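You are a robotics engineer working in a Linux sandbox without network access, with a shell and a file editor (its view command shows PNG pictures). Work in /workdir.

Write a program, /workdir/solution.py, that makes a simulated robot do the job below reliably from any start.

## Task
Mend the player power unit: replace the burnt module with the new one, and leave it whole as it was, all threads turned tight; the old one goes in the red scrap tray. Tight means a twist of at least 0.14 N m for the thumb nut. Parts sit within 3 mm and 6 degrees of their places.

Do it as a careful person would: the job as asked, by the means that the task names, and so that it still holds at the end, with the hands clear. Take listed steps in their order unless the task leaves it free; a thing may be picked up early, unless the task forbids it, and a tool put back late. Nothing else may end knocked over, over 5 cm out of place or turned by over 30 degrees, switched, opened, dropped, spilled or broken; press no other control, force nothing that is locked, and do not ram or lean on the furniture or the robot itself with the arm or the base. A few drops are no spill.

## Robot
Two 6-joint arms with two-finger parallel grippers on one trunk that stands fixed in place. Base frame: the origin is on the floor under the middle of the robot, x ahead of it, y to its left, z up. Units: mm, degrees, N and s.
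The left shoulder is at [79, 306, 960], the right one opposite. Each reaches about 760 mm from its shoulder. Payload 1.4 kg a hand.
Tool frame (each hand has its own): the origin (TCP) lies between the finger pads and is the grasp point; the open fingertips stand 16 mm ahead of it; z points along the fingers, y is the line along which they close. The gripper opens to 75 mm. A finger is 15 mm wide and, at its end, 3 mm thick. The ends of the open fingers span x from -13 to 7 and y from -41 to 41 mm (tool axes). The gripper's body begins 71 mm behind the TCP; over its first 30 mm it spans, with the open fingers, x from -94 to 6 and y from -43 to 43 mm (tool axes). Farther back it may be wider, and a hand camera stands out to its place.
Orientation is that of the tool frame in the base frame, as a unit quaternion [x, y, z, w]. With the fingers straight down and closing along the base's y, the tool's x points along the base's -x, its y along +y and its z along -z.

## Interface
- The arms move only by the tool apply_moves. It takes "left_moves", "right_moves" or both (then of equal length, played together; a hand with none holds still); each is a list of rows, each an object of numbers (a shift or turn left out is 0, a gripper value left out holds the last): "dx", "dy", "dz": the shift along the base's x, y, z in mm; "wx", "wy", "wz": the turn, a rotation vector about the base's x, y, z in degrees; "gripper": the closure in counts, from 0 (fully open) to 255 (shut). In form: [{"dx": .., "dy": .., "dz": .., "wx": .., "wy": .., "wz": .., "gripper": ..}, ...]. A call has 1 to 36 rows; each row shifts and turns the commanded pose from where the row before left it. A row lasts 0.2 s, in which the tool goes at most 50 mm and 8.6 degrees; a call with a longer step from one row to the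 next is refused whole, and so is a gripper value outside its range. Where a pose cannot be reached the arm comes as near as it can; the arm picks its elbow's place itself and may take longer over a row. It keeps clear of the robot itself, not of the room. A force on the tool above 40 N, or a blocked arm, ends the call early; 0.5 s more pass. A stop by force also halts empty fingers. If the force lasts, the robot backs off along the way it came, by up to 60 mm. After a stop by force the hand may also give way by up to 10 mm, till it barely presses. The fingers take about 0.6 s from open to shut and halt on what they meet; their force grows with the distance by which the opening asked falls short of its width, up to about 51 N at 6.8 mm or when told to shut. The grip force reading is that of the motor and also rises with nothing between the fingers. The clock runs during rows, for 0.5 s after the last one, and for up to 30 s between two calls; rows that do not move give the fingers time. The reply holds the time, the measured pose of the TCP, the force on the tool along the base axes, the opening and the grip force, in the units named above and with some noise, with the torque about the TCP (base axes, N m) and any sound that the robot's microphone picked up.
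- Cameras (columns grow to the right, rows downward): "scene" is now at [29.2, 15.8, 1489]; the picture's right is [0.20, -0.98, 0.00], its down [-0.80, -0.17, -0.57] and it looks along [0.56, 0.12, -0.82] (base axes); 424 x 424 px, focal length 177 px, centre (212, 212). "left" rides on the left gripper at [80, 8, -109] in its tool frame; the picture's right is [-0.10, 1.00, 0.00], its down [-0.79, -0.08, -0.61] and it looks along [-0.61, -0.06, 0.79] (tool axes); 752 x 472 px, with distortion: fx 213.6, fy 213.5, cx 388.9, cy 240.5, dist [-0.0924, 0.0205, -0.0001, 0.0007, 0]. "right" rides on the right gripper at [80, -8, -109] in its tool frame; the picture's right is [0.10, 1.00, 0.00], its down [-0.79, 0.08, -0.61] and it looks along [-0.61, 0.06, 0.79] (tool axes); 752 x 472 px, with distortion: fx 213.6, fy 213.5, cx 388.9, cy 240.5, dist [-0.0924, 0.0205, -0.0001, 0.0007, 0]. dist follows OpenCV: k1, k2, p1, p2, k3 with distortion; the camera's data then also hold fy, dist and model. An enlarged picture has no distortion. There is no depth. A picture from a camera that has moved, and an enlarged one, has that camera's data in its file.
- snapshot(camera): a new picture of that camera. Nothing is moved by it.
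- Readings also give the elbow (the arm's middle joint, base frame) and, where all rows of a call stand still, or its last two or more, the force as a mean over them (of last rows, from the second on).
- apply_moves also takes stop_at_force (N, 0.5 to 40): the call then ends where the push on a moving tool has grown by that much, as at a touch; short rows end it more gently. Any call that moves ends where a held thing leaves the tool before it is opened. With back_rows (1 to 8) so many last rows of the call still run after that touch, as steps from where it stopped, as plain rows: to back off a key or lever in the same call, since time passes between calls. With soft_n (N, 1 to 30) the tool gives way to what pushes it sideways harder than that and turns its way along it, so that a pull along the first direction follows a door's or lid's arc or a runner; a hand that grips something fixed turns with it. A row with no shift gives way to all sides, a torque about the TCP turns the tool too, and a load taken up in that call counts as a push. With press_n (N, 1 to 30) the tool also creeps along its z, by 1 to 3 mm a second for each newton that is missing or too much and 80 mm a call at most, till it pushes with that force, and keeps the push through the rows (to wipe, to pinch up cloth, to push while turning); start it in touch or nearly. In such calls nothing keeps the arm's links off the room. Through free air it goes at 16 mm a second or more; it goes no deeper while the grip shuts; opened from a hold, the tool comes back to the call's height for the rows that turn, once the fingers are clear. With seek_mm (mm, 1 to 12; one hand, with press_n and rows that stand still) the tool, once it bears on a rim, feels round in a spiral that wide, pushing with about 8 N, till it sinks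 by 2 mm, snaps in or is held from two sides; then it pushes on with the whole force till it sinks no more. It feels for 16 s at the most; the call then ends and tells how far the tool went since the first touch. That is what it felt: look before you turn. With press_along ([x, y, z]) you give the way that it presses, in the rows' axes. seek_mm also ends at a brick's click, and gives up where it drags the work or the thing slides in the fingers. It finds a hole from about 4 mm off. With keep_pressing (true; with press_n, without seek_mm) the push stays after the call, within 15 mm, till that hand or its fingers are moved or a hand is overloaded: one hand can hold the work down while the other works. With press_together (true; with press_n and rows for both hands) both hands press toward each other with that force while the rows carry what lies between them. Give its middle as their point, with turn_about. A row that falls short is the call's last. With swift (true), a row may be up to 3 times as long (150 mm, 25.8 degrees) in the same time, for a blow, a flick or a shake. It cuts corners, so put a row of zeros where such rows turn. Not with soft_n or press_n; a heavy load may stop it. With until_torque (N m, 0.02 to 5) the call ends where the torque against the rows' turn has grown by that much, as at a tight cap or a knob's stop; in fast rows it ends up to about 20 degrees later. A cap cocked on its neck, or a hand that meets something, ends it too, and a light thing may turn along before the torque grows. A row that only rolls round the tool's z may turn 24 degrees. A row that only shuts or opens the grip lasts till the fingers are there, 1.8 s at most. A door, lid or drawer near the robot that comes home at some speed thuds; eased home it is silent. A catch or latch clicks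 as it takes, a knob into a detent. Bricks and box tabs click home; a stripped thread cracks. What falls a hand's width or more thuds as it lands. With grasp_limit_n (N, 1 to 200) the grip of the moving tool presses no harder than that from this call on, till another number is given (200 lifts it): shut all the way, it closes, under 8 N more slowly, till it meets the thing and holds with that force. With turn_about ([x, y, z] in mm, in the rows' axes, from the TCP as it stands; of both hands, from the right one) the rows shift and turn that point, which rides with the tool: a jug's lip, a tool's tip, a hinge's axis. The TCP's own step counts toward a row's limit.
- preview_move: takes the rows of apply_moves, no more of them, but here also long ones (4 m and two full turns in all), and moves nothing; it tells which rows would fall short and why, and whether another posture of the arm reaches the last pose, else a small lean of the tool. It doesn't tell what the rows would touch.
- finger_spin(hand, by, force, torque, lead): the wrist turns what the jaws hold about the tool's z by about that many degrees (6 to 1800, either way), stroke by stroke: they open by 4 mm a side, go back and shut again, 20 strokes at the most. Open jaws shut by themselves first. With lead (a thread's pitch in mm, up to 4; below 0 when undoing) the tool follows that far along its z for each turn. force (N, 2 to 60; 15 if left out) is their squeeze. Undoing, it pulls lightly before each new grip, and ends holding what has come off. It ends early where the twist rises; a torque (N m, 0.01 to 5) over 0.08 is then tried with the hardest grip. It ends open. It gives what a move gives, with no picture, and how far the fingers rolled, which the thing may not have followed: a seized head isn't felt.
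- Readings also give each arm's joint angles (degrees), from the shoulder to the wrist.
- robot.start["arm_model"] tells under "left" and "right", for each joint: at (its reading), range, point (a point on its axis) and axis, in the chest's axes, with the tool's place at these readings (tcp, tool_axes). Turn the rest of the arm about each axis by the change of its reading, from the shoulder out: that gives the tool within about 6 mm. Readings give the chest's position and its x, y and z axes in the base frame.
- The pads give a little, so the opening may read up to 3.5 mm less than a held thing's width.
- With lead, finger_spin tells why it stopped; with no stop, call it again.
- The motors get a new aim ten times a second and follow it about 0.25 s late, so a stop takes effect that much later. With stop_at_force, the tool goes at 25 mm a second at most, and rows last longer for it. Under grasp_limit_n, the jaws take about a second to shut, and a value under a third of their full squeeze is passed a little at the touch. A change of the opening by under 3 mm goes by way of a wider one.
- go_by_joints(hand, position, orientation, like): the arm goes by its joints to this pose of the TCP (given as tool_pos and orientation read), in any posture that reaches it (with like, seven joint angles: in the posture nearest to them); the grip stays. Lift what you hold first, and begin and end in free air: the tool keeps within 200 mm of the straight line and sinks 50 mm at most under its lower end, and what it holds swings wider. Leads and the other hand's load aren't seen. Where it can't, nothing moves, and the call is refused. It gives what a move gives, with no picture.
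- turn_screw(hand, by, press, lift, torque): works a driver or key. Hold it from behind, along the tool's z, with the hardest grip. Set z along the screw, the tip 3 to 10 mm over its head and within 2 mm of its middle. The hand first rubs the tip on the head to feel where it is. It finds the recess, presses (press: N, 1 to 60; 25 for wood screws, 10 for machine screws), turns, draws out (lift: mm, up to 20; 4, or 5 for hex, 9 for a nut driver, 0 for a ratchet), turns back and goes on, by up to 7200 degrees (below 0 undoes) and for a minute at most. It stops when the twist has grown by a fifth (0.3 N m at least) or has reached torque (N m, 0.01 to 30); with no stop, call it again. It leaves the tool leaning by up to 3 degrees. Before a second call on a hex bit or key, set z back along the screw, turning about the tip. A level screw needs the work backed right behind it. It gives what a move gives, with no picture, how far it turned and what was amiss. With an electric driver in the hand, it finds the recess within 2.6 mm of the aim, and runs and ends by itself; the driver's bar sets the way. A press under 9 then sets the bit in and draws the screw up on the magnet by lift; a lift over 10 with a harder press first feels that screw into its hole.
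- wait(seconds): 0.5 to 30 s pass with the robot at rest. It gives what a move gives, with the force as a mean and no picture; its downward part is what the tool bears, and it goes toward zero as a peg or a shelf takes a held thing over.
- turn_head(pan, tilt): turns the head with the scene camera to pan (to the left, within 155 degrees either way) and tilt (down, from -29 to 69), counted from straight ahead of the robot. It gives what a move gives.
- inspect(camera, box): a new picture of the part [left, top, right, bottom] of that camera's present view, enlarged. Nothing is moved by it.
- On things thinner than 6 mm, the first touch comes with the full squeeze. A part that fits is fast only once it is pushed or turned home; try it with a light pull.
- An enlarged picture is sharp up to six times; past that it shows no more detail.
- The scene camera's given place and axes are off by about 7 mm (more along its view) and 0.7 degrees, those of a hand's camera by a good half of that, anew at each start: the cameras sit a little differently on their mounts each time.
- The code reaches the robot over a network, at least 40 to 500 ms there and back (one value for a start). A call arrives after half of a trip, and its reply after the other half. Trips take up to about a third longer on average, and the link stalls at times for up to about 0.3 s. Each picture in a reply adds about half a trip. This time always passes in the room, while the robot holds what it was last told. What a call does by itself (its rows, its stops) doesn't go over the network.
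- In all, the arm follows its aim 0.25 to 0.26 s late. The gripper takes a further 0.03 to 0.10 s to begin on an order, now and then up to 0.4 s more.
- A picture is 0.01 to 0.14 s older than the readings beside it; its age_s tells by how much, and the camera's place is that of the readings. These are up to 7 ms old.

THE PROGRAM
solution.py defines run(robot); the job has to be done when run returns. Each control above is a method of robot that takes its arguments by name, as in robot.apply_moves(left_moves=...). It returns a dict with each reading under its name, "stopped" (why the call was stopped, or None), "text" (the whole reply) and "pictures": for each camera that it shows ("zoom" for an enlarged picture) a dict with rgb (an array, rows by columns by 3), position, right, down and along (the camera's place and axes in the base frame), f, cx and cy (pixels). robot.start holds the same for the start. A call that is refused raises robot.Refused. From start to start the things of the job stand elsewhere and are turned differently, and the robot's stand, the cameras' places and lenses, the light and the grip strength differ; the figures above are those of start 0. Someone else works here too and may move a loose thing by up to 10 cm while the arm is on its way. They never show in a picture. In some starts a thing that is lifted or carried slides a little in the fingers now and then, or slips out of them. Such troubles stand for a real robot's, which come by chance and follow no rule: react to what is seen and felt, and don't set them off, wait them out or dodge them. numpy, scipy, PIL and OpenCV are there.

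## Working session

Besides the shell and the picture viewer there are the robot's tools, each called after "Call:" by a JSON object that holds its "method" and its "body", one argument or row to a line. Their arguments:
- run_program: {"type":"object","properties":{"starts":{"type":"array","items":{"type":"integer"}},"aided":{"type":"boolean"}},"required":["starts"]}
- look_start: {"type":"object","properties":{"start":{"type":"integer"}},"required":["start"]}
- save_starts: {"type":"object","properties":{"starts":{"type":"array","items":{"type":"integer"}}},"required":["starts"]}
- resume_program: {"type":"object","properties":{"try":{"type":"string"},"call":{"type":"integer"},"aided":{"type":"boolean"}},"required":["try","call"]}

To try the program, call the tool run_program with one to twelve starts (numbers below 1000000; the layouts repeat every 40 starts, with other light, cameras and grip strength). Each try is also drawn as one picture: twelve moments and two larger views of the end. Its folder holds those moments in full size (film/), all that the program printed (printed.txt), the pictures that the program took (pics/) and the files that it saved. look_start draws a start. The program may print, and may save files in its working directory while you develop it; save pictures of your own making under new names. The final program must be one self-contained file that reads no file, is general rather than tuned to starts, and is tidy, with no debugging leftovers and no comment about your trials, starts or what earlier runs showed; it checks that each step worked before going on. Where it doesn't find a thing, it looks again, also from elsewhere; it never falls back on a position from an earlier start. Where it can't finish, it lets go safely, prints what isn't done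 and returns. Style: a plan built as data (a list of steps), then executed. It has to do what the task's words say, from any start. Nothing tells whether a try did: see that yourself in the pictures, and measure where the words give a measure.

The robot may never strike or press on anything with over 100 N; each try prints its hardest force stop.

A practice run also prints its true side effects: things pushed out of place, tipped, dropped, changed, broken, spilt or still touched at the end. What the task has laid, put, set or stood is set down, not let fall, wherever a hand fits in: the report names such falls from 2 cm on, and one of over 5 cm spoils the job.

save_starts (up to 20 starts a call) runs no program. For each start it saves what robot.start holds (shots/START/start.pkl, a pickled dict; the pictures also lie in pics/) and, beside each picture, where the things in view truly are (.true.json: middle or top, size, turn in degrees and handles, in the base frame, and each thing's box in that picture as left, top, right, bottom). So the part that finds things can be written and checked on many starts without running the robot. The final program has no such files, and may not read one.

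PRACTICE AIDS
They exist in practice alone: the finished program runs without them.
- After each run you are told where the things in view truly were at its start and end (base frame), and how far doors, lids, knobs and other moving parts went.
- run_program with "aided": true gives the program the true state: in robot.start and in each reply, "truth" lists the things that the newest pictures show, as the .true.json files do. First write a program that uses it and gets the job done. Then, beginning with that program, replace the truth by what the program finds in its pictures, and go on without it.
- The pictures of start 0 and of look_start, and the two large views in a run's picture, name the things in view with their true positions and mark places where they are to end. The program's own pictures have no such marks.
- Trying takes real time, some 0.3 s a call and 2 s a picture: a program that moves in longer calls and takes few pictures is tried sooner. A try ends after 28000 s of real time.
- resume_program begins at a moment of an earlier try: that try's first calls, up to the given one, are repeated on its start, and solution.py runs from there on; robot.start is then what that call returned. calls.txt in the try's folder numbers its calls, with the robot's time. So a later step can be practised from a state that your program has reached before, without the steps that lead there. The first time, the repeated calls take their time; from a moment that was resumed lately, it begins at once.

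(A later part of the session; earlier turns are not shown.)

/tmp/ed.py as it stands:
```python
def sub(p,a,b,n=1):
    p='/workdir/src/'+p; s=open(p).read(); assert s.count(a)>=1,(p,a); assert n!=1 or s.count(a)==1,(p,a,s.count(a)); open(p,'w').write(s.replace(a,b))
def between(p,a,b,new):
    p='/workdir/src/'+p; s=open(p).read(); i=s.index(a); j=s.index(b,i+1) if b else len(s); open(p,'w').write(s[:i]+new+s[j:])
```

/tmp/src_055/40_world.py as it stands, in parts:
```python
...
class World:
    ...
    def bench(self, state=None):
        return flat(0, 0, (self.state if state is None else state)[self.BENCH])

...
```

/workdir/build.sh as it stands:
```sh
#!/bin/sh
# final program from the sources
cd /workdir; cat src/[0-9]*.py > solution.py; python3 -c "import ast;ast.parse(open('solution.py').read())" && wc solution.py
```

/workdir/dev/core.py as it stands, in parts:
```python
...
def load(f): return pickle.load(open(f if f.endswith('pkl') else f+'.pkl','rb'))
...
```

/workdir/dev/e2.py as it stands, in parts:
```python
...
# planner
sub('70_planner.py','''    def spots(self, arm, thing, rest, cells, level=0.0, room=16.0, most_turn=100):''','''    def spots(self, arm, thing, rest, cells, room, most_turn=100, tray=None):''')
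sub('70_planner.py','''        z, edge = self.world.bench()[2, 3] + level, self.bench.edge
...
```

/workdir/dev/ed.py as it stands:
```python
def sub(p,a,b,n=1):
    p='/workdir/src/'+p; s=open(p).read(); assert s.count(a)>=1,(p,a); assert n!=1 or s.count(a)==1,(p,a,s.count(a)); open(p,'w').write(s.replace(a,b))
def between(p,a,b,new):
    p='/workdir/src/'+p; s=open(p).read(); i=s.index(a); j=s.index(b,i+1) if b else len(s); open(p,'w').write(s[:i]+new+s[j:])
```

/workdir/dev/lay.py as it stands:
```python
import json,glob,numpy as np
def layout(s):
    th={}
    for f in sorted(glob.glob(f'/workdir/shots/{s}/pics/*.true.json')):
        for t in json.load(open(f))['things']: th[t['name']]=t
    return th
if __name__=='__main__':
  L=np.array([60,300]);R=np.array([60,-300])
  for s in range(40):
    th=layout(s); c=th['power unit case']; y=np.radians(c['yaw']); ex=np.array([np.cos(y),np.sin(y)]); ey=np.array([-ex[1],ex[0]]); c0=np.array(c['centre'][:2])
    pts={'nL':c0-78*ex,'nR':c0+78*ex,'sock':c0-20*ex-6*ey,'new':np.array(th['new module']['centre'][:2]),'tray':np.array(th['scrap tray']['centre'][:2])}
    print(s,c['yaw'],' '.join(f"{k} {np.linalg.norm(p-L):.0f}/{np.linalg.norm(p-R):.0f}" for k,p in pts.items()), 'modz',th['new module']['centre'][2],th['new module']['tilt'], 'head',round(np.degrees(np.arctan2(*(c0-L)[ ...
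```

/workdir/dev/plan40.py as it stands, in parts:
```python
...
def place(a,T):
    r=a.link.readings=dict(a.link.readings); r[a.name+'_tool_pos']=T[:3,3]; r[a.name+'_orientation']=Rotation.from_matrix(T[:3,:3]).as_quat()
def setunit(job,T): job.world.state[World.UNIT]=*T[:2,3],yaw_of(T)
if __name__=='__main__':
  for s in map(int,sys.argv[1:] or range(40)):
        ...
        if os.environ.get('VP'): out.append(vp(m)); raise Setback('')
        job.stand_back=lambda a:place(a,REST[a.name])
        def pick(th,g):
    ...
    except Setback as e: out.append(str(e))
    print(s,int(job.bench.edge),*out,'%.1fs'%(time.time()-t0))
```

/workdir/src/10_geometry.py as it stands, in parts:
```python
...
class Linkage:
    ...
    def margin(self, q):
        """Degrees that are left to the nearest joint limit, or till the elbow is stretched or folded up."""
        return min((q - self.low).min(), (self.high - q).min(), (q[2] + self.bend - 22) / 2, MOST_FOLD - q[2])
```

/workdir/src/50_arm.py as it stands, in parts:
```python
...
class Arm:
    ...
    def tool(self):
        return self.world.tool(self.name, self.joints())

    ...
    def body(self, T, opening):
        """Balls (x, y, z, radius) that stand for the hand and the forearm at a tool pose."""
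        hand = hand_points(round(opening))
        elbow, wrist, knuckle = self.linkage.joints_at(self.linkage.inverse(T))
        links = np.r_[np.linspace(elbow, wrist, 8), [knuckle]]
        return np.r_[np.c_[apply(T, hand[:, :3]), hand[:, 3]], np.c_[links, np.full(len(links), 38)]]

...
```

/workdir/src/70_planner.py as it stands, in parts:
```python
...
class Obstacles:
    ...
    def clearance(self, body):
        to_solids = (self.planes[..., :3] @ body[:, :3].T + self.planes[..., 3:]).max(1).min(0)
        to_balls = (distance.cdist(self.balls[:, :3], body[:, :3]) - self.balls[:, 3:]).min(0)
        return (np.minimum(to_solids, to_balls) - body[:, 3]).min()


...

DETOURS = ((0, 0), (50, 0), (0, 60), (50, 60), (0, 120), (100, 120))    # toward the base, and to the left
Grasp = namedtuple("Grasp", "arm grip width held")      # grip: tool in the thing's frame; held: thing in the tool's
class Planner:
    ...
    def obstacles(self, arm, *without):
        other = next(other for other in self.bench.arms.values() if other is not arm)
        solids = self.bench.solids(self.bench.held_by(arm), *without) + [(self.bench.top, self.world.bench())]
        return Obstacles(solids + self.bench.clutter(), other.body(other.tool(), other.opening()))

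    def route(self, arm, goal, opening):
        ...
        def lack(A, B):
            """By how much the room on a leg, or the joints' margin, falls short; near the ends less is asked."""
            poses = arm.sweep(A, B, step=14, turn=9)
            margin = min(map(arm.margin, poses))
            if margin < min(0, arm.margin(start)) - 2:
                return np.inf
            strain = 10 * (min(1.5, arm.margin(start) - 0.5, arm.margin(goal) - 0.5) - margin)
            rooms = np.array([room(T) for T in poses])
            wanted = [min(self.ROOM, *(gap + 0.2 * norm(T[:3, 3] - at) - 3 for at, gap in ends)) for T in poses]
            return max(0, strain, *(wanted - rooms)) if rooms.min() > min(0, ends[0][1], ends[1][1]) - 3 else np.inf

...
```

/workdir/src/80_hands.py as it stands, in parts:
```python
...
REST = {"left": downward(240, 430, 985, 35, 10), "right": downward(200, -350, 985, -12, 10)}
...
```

```bash
cd /workdir/dev; (python3 plan40.py $(seq 0 19) > /tmp/p_a.txt 2>&1 &) ; python3 plan40.py $(seq 20 39) > /tmp/p_b.txt 2>&1; sleep 5; cat /tmp/p_a.txt /tmp/p_b.txt | cut -c1-230
```

```text
0 390 tray 25 rest 218 | r pick w20 l10 y35 side0 sk0 z13 put [438  -9] l10 | l pick w20 l15 y-3 side0 sk0 z13 0.8s
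1 240 tray 25 rest 126 | l pick w32 l40 y18 side-12 sk12 z13 put [324 363] l40 | l pick w20 l15 y-30 side-0 sk0 z13 4.5s
2 290 tray 35 rest 154 | r pick w20 l10 y25 side0 sk0 z13 put [428  51] l10 | l pick w20 l15 y-103 side-0 sk0 z13 1.0s
3 390 tray 35 rest 218 | l pick w32 l30 y13 side0 sk0 z13 put [474 429] l30 | l pick w20 l15 y-10 side-0 sk0 z13 1.1s
4 340 tray 25 rest 218 | r pick w20 l20 y-15 side-6 sk6 z13 put [442  63] l20 | l pick w20 l15 y-105 side0 sk0 z13 1.3s
5 240 tray 25 rest 134 | l pick w32 l40 y-2 side0 sk0 z13 put [468 373] l40 | l pick w20 l15 y90 side-0 sk0 z13 2.2s
6 340 tray 25 rest 198 | r pick w32 l45 y-92 side6 sk21 z13 put [442  46] l45 | l pick w20 l15 y-14 side0 sk0 z13 3.2s
7 390 tray 35 rest 218 | l pick w20 l25 y17 side0 sk0 z13 put [420 375] l25 | l pick w20 l15 y-100 side0 sk0 z13 1.6s
8 340 tray 25 rest 198 | l pick w32 l25 y21 side0 sk0 z13 put [406 358] l25 | l pick w20 l15 y-30 side-0 sk0 z13 1.4s
9 340 tray 45 rest 198 | r pick w20 l35 y-94 side6 sk21 z13 put [442  53] l35 | l pick w20 l15 y76 side0 sk0 z13 1.7s
10 290 tray 25 rest 174 | r pick w20 l10 y-53 side0 sk0 z13 put [410  57] l10 | l pick w20 l15 y81 side0 sk0 z13 1.9s
11 290 tray 25 rest 171 | r pick w20 l30 y-87 side-6 sk6 z13 put [446  56] l30 | l pick w20 l15 y75 side-0 sk0 z13 1.2s
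12 340 tray 45 rest 198 | r pick w20 l10 y32 side0 sk0 z13 put [424  48] l10 | l pick w20 l15 y-102 side-0 sk0 z13 0.9s
13 390 tray 25 rest 218 | r pick w32 l40 y-33 side0 sk0 z13 put [456  59] l40 | l pick w20 l15 y104 side0 sk0 z13 1.0s
14 240 tray 25 rest 138 | l pick w20 l15 y13 side0 sk0 z13 0.5s
15 290 tray 25 rest 218 | r pick w20 l15 y-38 side-6 sk21 z19 put [374 172] l39 | l pick w20 l15 y79 side-0 sk0 z13 1.5s
16 390 tray 45 rest 218 | r pick w20 l25 y26 side-6 sk6 z13 put [456  53] l25 | l pick w20 l15 y74 side-0 sk0 z13 0.9s
17 340 tray 35 rest 198 | r pick w20 l10 y16 side0 sk0 z13 put [424  59] l10 | l pick w20 l15 y78 side0 sk0 z13 0.9s
18 340 tray 25 rest 216 | l pick w20 l10 y39 side0 sk0 z13 put [406 366] l10 | l pick w20 l15 y-100 side0 sk0 z13 1.8s
19 390 tray 25 rest 218 | l pick w20 l10 y-44 side0 sk0 z13 put [420 383] l10 | l pick w20 l15 y-100 side-0 sk0 z13 1.6s
20 340 tray 25 rest 215 | r pick w20 l35 y-80 side0 sk0 z13 put [442  49] l35 | l pick w20 l15 y-105 side-0 sk0 z13 1.3s
21 340 tray 25 rest 218 | l pick w20 l20 y5 side0 sk0 z13 put [406 365] l20 | l pick w20 l15 y-100 side-0 sk0 z13 1.7s
22 340 tray 35 rest 198 | r pick w20 l10 y-45 side0 sk0 z13 put [424  54] l10 | l pick w20 l15 y-102 side0 sk0 z13 1.1s
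23 340 tray 25 rest 198 | l pick w20 l40 y-36 side6 sk29 z13 put [406 365] l40 | l pick w20 l15 y100 side0 sk0 z13 2.7s
24 340 tray 25 rest 198 | l pick w20 l15 y-29 side0 sk0 z13 0.3s
25 290 tray 35 rest 177 | r pick w32 l45 y-48 side0 sk0 z21 put [410  55] l-25 | l pick w20 l15 y91 side0 sk0 z13 1.1s
26 340 tray 25 rest 215 | r pick w32 l20 y-13 side0 sk0 z13 put [442  54] l20 | l pick w20 l15 y106 side0 sk0 z13 1.1s
27 290 tray 25 rest 167 | l pick w20 l15 y95 side0 sk0 z13 0.7s
28 290 tray 25 rest 166 | l pick w20 l15 y-62 side0 sk0 z13 0.6s
29 290 tray 25 rest 162 | l pick w32 l45 y-21 side0 sk10 z21 put [333  76] l45 | r pick w32 l-30 y-92 side0 sk0 z19 put [428  54] l40 | l pick w20 l15 y88 side0 sk0 z13 2.4s
30 340 tray 45 rest 198 | r pick w20 l10 y-19 side0 sk0 z13 put [424  57] l10 | l pick w20 l15 y-102 side0 sk0 z13 1.0s
31 240 tray 25 rest 109 | r pick w20 l10 y58 side0 sk0 z13 put [378  60] l10 | l pick w20 l15 y-95 side-0 sk0 z13 2.3s
32 290 tray 25 rest 180 | r pick w20 l10 y25 side-0 sk0 z18 put [410  56] l-16 | l pick w20 l15 y0 side-0 sk0 z13 1.1s
33 390 tray 35 rest 218 | r pick w20 l35 y-34 side0 sk0 z22 put [456  46] l35 | l pick w20 l15 y-87 side0 sk0 z13 1.1s
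34 440 tray 35 rest 218 | l pick w20 l45 y-25 side6 sk29 z13 put [506  78] l45 | l pick w20 l15 y-100 side-0 sk0 z13 2.9s
35 290 tray 25 rest 162 | l pick w20 l40 y-16 side0 sk0 z13 put [500 387] l40 | l pick w20 l15 y0 side-0 sk0 z13 2.1s
36 440 tray 35 rest 218 | l pick w20 l40 y4 side6 sk6 z13 put [506  82] l40 | l pick w20 l15 y-100 side-0 sk0 z13 2.3s
37 390 tray 35 rest 218 | r pick w20 l10 y-20 side0 sk0 z13 put [438  33] l10 | l pick w20 l15 y77 side-0 sk0 z13 1.0s
38 290 tray 25 rest 174 | r pick w20 l15 y-31 side-12 sk23 z13 put [428  52] l15 | l pick w20 l15 y-103 side-0 sk0 z13 2.2s
39 290 tray 25 rest 184 | l pick w20 l15 y-10 side0 sk0 z13 0.5s
```

```bash
cd /workdir/dev; cat > rt40.py <<'E'
import sys,re
src=open('plan40.py').read()
src=src.replace("if __name__=='__main__':","""_route=Planner.route
def route(self,arm,goal,opening):
    t0=time.time(); way=_route(self,arm,goal,opening); ob=self.obstacles(arm)
    m=min(map(arm.margin,way)); c=[ob.clearance(arm.body(T,opening)) for T in way[1:-2]] or [99]
    if m<1 or time.time()-t0>1: print('   route',arm.name,'margin %.1f'%m,'start %.1f goal %.1f'%(arm.margin(arm.tool()),arm.margin(goal)),'clear %.0f'%min(c),'top %.0f'%max(T[2,3] for T in way),'%.1fs'%(time.time()-t0))
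    return way
Planner.route=route
if __name__=='__main__':""").replace("job.stand_back=lambda a:place(a,REST[a.name])","job.stand_back=lambda a:(P.route(a,REST[a.name],40),place(a,REST[a.name]))").replace("print(s,int(job.bench.edge),*out,","print(s,out[-1],")
exec(src)
E
(python3 rt40.py $(seq 0 19) > /tmp/p_a.txt 2>&1 &) ; python3 rt40.py $(seq 20 39) > /tmp/p_b.txt 2>&1; sleep 5; cat /tmp/p_a.txt /tmp/p_b.txt | grep -A1 -E "route|no |Error" | cut -c1-200
```

```text
   route left margin 11.4 start 21.5 goal 12.5 clear 28 top 869 1.0s
1 | l pick w20 l15 y-30 side-0 sk0 z13 4.5s
--
   route left margin 20.6 start 20.8 goal 26.2 clear 28 top 869 1.1s
5 | l pick w20 l15 y90 side-0 sk0 z13 2.3s
   route right margin -54.8 start 14.0 goal 7.3 clear 6 top 1030 0.9s
6 | l pick w20 l15 y-14 side0 sk0 z13 3.3s
--
   route right margin 1.7 start 14.0 goal 1.7 clear 22 top 1065 1.2s
10 | l pick w20 l15 y81 side0 sk0 z13 2.3s
--
   route left margin 8.1 start 3.8 goal 23.9 clear 23 top 834 1.0s
23 | l pick w20 l15 y100 side0 sk0 z13 2.6s
--
   route right margin 5.5 start 14.0 goal 16.4 clear 26 top 1030 1.1s
31 | l pick w20 l15 y-95 side-0 sk0 z13 2.9s
--
   route left margin 31.8 start 30.2 goal 35.3 clear 25 top 869 1.1s
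35 | l pick w20 l15 y0 side-0 sk0 z13 2.2s
```

```bash
cd /workdir/dev; sed 's/    return way$/    if m<-5: [print(T[:3,3].round(),arm.joints_for(T).round(),round(ob.clearance(arm.body(T,opening)))) for T in [arm.tool()]+way]\n    return way/' rt40.py > /tmp/rt6.py; cp /tmp/rt6.py rt6.py; python3 rt6.py 6; rm rt6.py
```

```text
   route right margin -54.8 start 14.0 goal 7.3 clear 6 top 1030 0.9s
[ 200. -350.  985.] [-19. -27. 123.  74.  -1.  -7.] 198
[ 201. -340.  993.] [-15. -27. 121.  76.  -1.  -3.] 205
[ 202. -319. 1008.] [ -8. -27. 118.  79.   1.   4.] 220
[ 201. -300. 1023.] [ -1. -27. 114.  83.   2.  11.] 231
[ 200. -290. 1030.] [  3. -27. 112.  85.   3.  14.] 235
[ 200. -290. 1030.] [  3. -27. 112.  85.   3.  14.] 235
[ 210. -288. 1023.] [  4. -24. 113.  83.   4.  19.] 221
[ 230. -283. 1010.] [  7. -19. 113.  80.   8.  28.] 193
[ 250. -277.  996.] [  9. -14. 112.  77.  12.  37.] 167
[ 272. -269.  983.] [ 12.  -9. 111.  75.  16.  46.] 143
[ 294. -260.  970.] [ 15.  -3. 109.  73.  20.  56.] 121
[ 317. -249.  957.] [ 18.   3. 107.  72.  23.  65.] 99
[ 340. -236.  945.] [ 20.   9. 103.  71.  27.  74.] 78
[ 363. -222.  933.] [23. 15. 99. 71. 31. 83.] 56
[ 386. -206.  923.] [26. 21. 94. 72. 35. 92.] 31
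[ 409. -188.  913.] [ 29.  27.  89.  73.  38. 101.] 6
[ 431. -168.  904.] [ 31.  33.  82.  75.  42. 110.] 14
[ 442. -157.  901.] [ 33.  37.  79.  76.  44. 115.] 13
[541. -94. 948.] [ 33. 100. -51. 143.  44. 115.] 62
[ 458. -156.  884.] [ 32.  41.  76.  74.  44. 114.] 14
[ 491. -153.  852.] [ 30.  49.  68.  71.  45. 111.] 10
[ 524. -153.  819.] [ 28.  59.  57.  70.  45. 108.] 3
[ 541. -154.  803.] [ 27.  65.  50.  71.  45. 107.] 2
6 | l pick w20 l15 y-14 side0 sk0 z13 3.2s
```

```bash
cd /workdir/dev; python3 - <<'E'
from ed import *
sub('70_planner.py','margin = min(map(arm.margin, poses))','margin = min(map(arm.margin, poses + [B]))')
E
sed -i 's/if m<1 or time.time()-t0>1:/if m<1 or min(c)<8 or time.time()-t0>2:/' rt40.py
(python3 rt40.py $(seq 0 19) > /tmp/p_a.txt 2>&1 &) ; python3 rt40.py $(seq 20 39) > /tmp/p_b.txt 2>&1; sleep 5; cat /tmp/p_a.txt /tmp/p_b.txt | grep -A1 -E "route|no |Error" | cut -c1-200
```

```text
6 there is no clear way for the right arm 2.5s
7 | l pick w20 l15 y-100 side0 sk0 z13 1.8s
   route left margin 3.2 start 6.6 goal 36.8 clear 0 top 836 0.7s
8 | l pick w20 l15 y-30 side-0 sk0 z13 1.6s
--
   route right margin 3.1 start 4.6 goal 9.1 clear 3 top 811 0.2s
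26 | l pick w20 l15 y106 side0 sk0 z13 1.3s
```

```bash
cd /workdir/dev; python3 - <<'E'
from ed import *
sub('70_planner.py','DETOURS = ((0, 0), (50, 0), (0, 60), (50, 60), (0, 120), (100, 120))    # toward the base, and to the left','DETOURS = ((0, 0), (50, 0), (0, 60), (50, 60), (100, 40), (0, 120), (100, 120))     # toward the base, and to the left')
E
sed 's/    return way$/    if arm.name=="right": [print(T[:3,3].round(),arm.joints_for(T).round(),round(ob.clearance(arm.body(T,opening)))) for T in ([arm.tool()]+way)[-14:]]; print()\n    return way/' rt40.py > rt6.py; python3 rt6.py 6 | head -36; python3 -c "
from core import *
from lay import layout
print(load('leaflets.pkl')[6]); print({k:(v['centre'],v['yaw']) for k,v in layout(6).items() if k in('new module','parts pad','scrap tray')})"
```

```text
[ 200. -350.  985.] [-19. -27. 123.  74.  -1.  -7.] 198
[ 200. -350.  985.] [-19. -27. 123.  74.  -1.  -7.] 198

[ 269. -267.  964.] [ 15.  -9. 116.  72.  19.  55.] 140
[ 297. -255.  955.] [ 18.  -2. 111.  71.  23.  65.] 116
[ 325. -242.  947.] [ 20.   5. 106.  71.  27.  74.] 92
[ 353. -226.  940.] [ 23.  12. 101.  72.  31.  83.] 68
[ 381. -207.  934.] [26. 19. 94. 74. 35. 92.] 41
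[ 409. -186.  928.] [ 29.  27.  86.  77.  38. 102.] 14
[ 435. -163.  924.] [ 32.  34.  76.  80.  42. 111.] 19
[ 448. -150.  923.] [ 33.  38.  71.  83.  44. 116.] 20
[ 448. -150.  923.] [ 33.  38.  71.  83.  44. 116.] 20
[ 459. -149.  907.] [ 32.  41.  70.  80.  44. 115.] 20
[ 482. -149.  877.] [ 31.  47.  66.  76.  44. 112.] 16
[ 506. -150.  847.] [ 29.  53.  62.  73.  45. 110.] 11
[ 529. -152.  817.] [ 28.  61.  55.  71.  45. 108.] 4
[ 541. -154.  803.] [ 27.  65.  50.  71.  45. 107.] 2

[465. -39. 817.] [38. 49. 73. 50. 30. 77.] 28
[455. -25. 815.] [39. 46. 78. 44. 27. 69.] 33
[446. -12. 815.] [41. 44. 83. 37. 24. 60.] 41
[438.   0. 815.] [42. 41. 88. 30. 21. 51.] 47
[430.  12. 817.] [43. 39. 92. 24. 18. 43.] 48
[423.  24. 819.] [44. 37. 96. 17. 15. 34.] 50
[417.  36. 822.] [ 45.  35. 100.  11.  12.  25.] 53
[411.  47. 826.] [ 46.  34. 103.   4.   9.  17.] 57
[405.  59. 831.] [ 47.  32. 107.  -2.   6.   8.] 61
[402.  64. 834.] [ 48.  32. 109.  -5.   4.   4.] 57
[402.  64. 834.] [ 48.  32. 109.  -5.   4.   4.] 57
[411.  59. 822.] [ 46.  34. 109.  -7.   3.   3.] 55
[428.  47. 800.] [ 44.  37. 109. -11.   1.   1.] 34
[436.  41. 789.] [ 42.  39. 108. -13.   0.   0.] 22

[ 415. -139.  923.] [ 24.   6. 115.  24.  -0.  -2.] 27
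[ 396. -183.  929.] [ 19.   1. 119.  29.  -0.  -2.] 33
[ 372. -221.  935.] [ 14.  -5. 121.  34.  -1.  -3.] 59
{'name': 'power unit leaflet', 'centre': [474.0, -406.0, 883.0], 'size': [420.0, 193.0, 265.0], 'yaw': -90.0, 'tilt': 0, 'foot_top_z': [750.0, 1015.0], 'box': [-356, 245, 171, 502]}
{'new module': ([544.0, -161.0, 757.0], -145.0), 'scrap tray': ([440.0, -125.0, 760.0], -90.0), 'parts pad': ([565.0, -105.0, 754.0], -90.0)}
```

```bash
cd /workdir/dev; rm -f rt6.py; (YAW=35 python3 rt40.py > /tmp/p_a.txt 2>&1 &) ; YAW=100 python3 rt40.py > /tmp/p_b.txt 2>&1; sleep 10; for f in /tmp/p_a.txt /tmp/p_b.txt; do echo $f $(grep -vc route $f); grep -A1 -E "route|no |Error|neither|does not" $f | cut -c1-200; done
```

```text
/tmp/p_a.txt 40
/tmp/p_b.txt 40
   route right margin 3.0 start 13.9 goal 4.5 clear -0 top 1005 0.6s
   route right margin 4.5 start 4.5 goal 30.3 clear 3 top 817 0.5s
25 | l pick w20 l15 y90 side0 sk0 z13 3.4s
   route right margin 3.6 start 5.1 goal 15.6 clear 4 top 811 0.2s
26 | l pick w20 l15 y-105 side0 sk0 z13 1.4s
--
29 the new module lies where neither hand can get at it 1.5s
30 | l pick w20 l15 y79 side0 sk0 z13 1.3s
```

```bash
cd /workdir; ./build.sh; python3 dev/lint.py; md5sum solution.py; cp solution.py /tmp/solution_056.py; rm -rf /tmp/src_056; cp -r src /tmp/src_056; grep -n "def play" -B12 -A12 solution.py | head -50; grep -n "\.call\b\|Arm\.\|follow" dev/harness.py | head
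```

```text
  2428  14678 121859 solution.py
undefined set()
15482a3b07af53ed0d21d2022e2bf536  solution.py
1006-            last, aim = aim, self.linkage.forward(q + self.slack + self.lead)
1007-            rows.append(row_between(last, aim))
1008-        if opening is not None:
1009-            rows[0]["gripper"] = counts(opening)
1010-        in_reach = all(self.play(rows[first:first + 36], **options) for first in range(0, len(rows), 36))
1011-        if not in_reach and (down is not None or max(apart(aim, self.linkage.forward(self.joints()))) > 14):
1012-            self.halt("cannot reach its aim")
1013-        if down is not None:
1014-            self.lead = self.lead + q - self.joints()
1015-        elif np.abs(q - start).max() < 3:
1016-            self.slack = np.clip(self.slack + 0.7 * (q - self.joints()), -1.3 * JOINT_SLACK, 1.3 * JOINT_SLACK)
1017-
1018:    def play(self, rows, **options):
1019-        """Whether all the rows were within reach; an early stop is a setback."""
1020-        reply = self.link.call("apply_moves", **{self.name + "_moves": rows}, **options)
1021-        if reply["stopped"]:
1022-            self.halt(reply["stopped"])
1023-        return "out of reach" not in reply["text"]
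1024-
1025-    def halt(self, why):
1026-        self.slack, self.lead = np.zeros((2, 6))
1027-        raise Setback(f"the {self.name} arm {why}")
1028-
1029-    def grip(self, opening):
1030-        self.follow([opening])
30:        job=s.job; w=job.world; b=job.bench; search,learn,call=w.search,w.learn,job.link.call
54:                    if fr.f_code.co_name not in('call','follow','line','<genexpr>','call2') and 'src' in fr.f_code.co_filename: st.append(fr.f_code.co_name)
59:        job.link.call=call2
92:    job=d.job; call=job.link.call; rng=np.random.default_rng(seed); plan=dict(plan)
101:    job.link.call=call3
```

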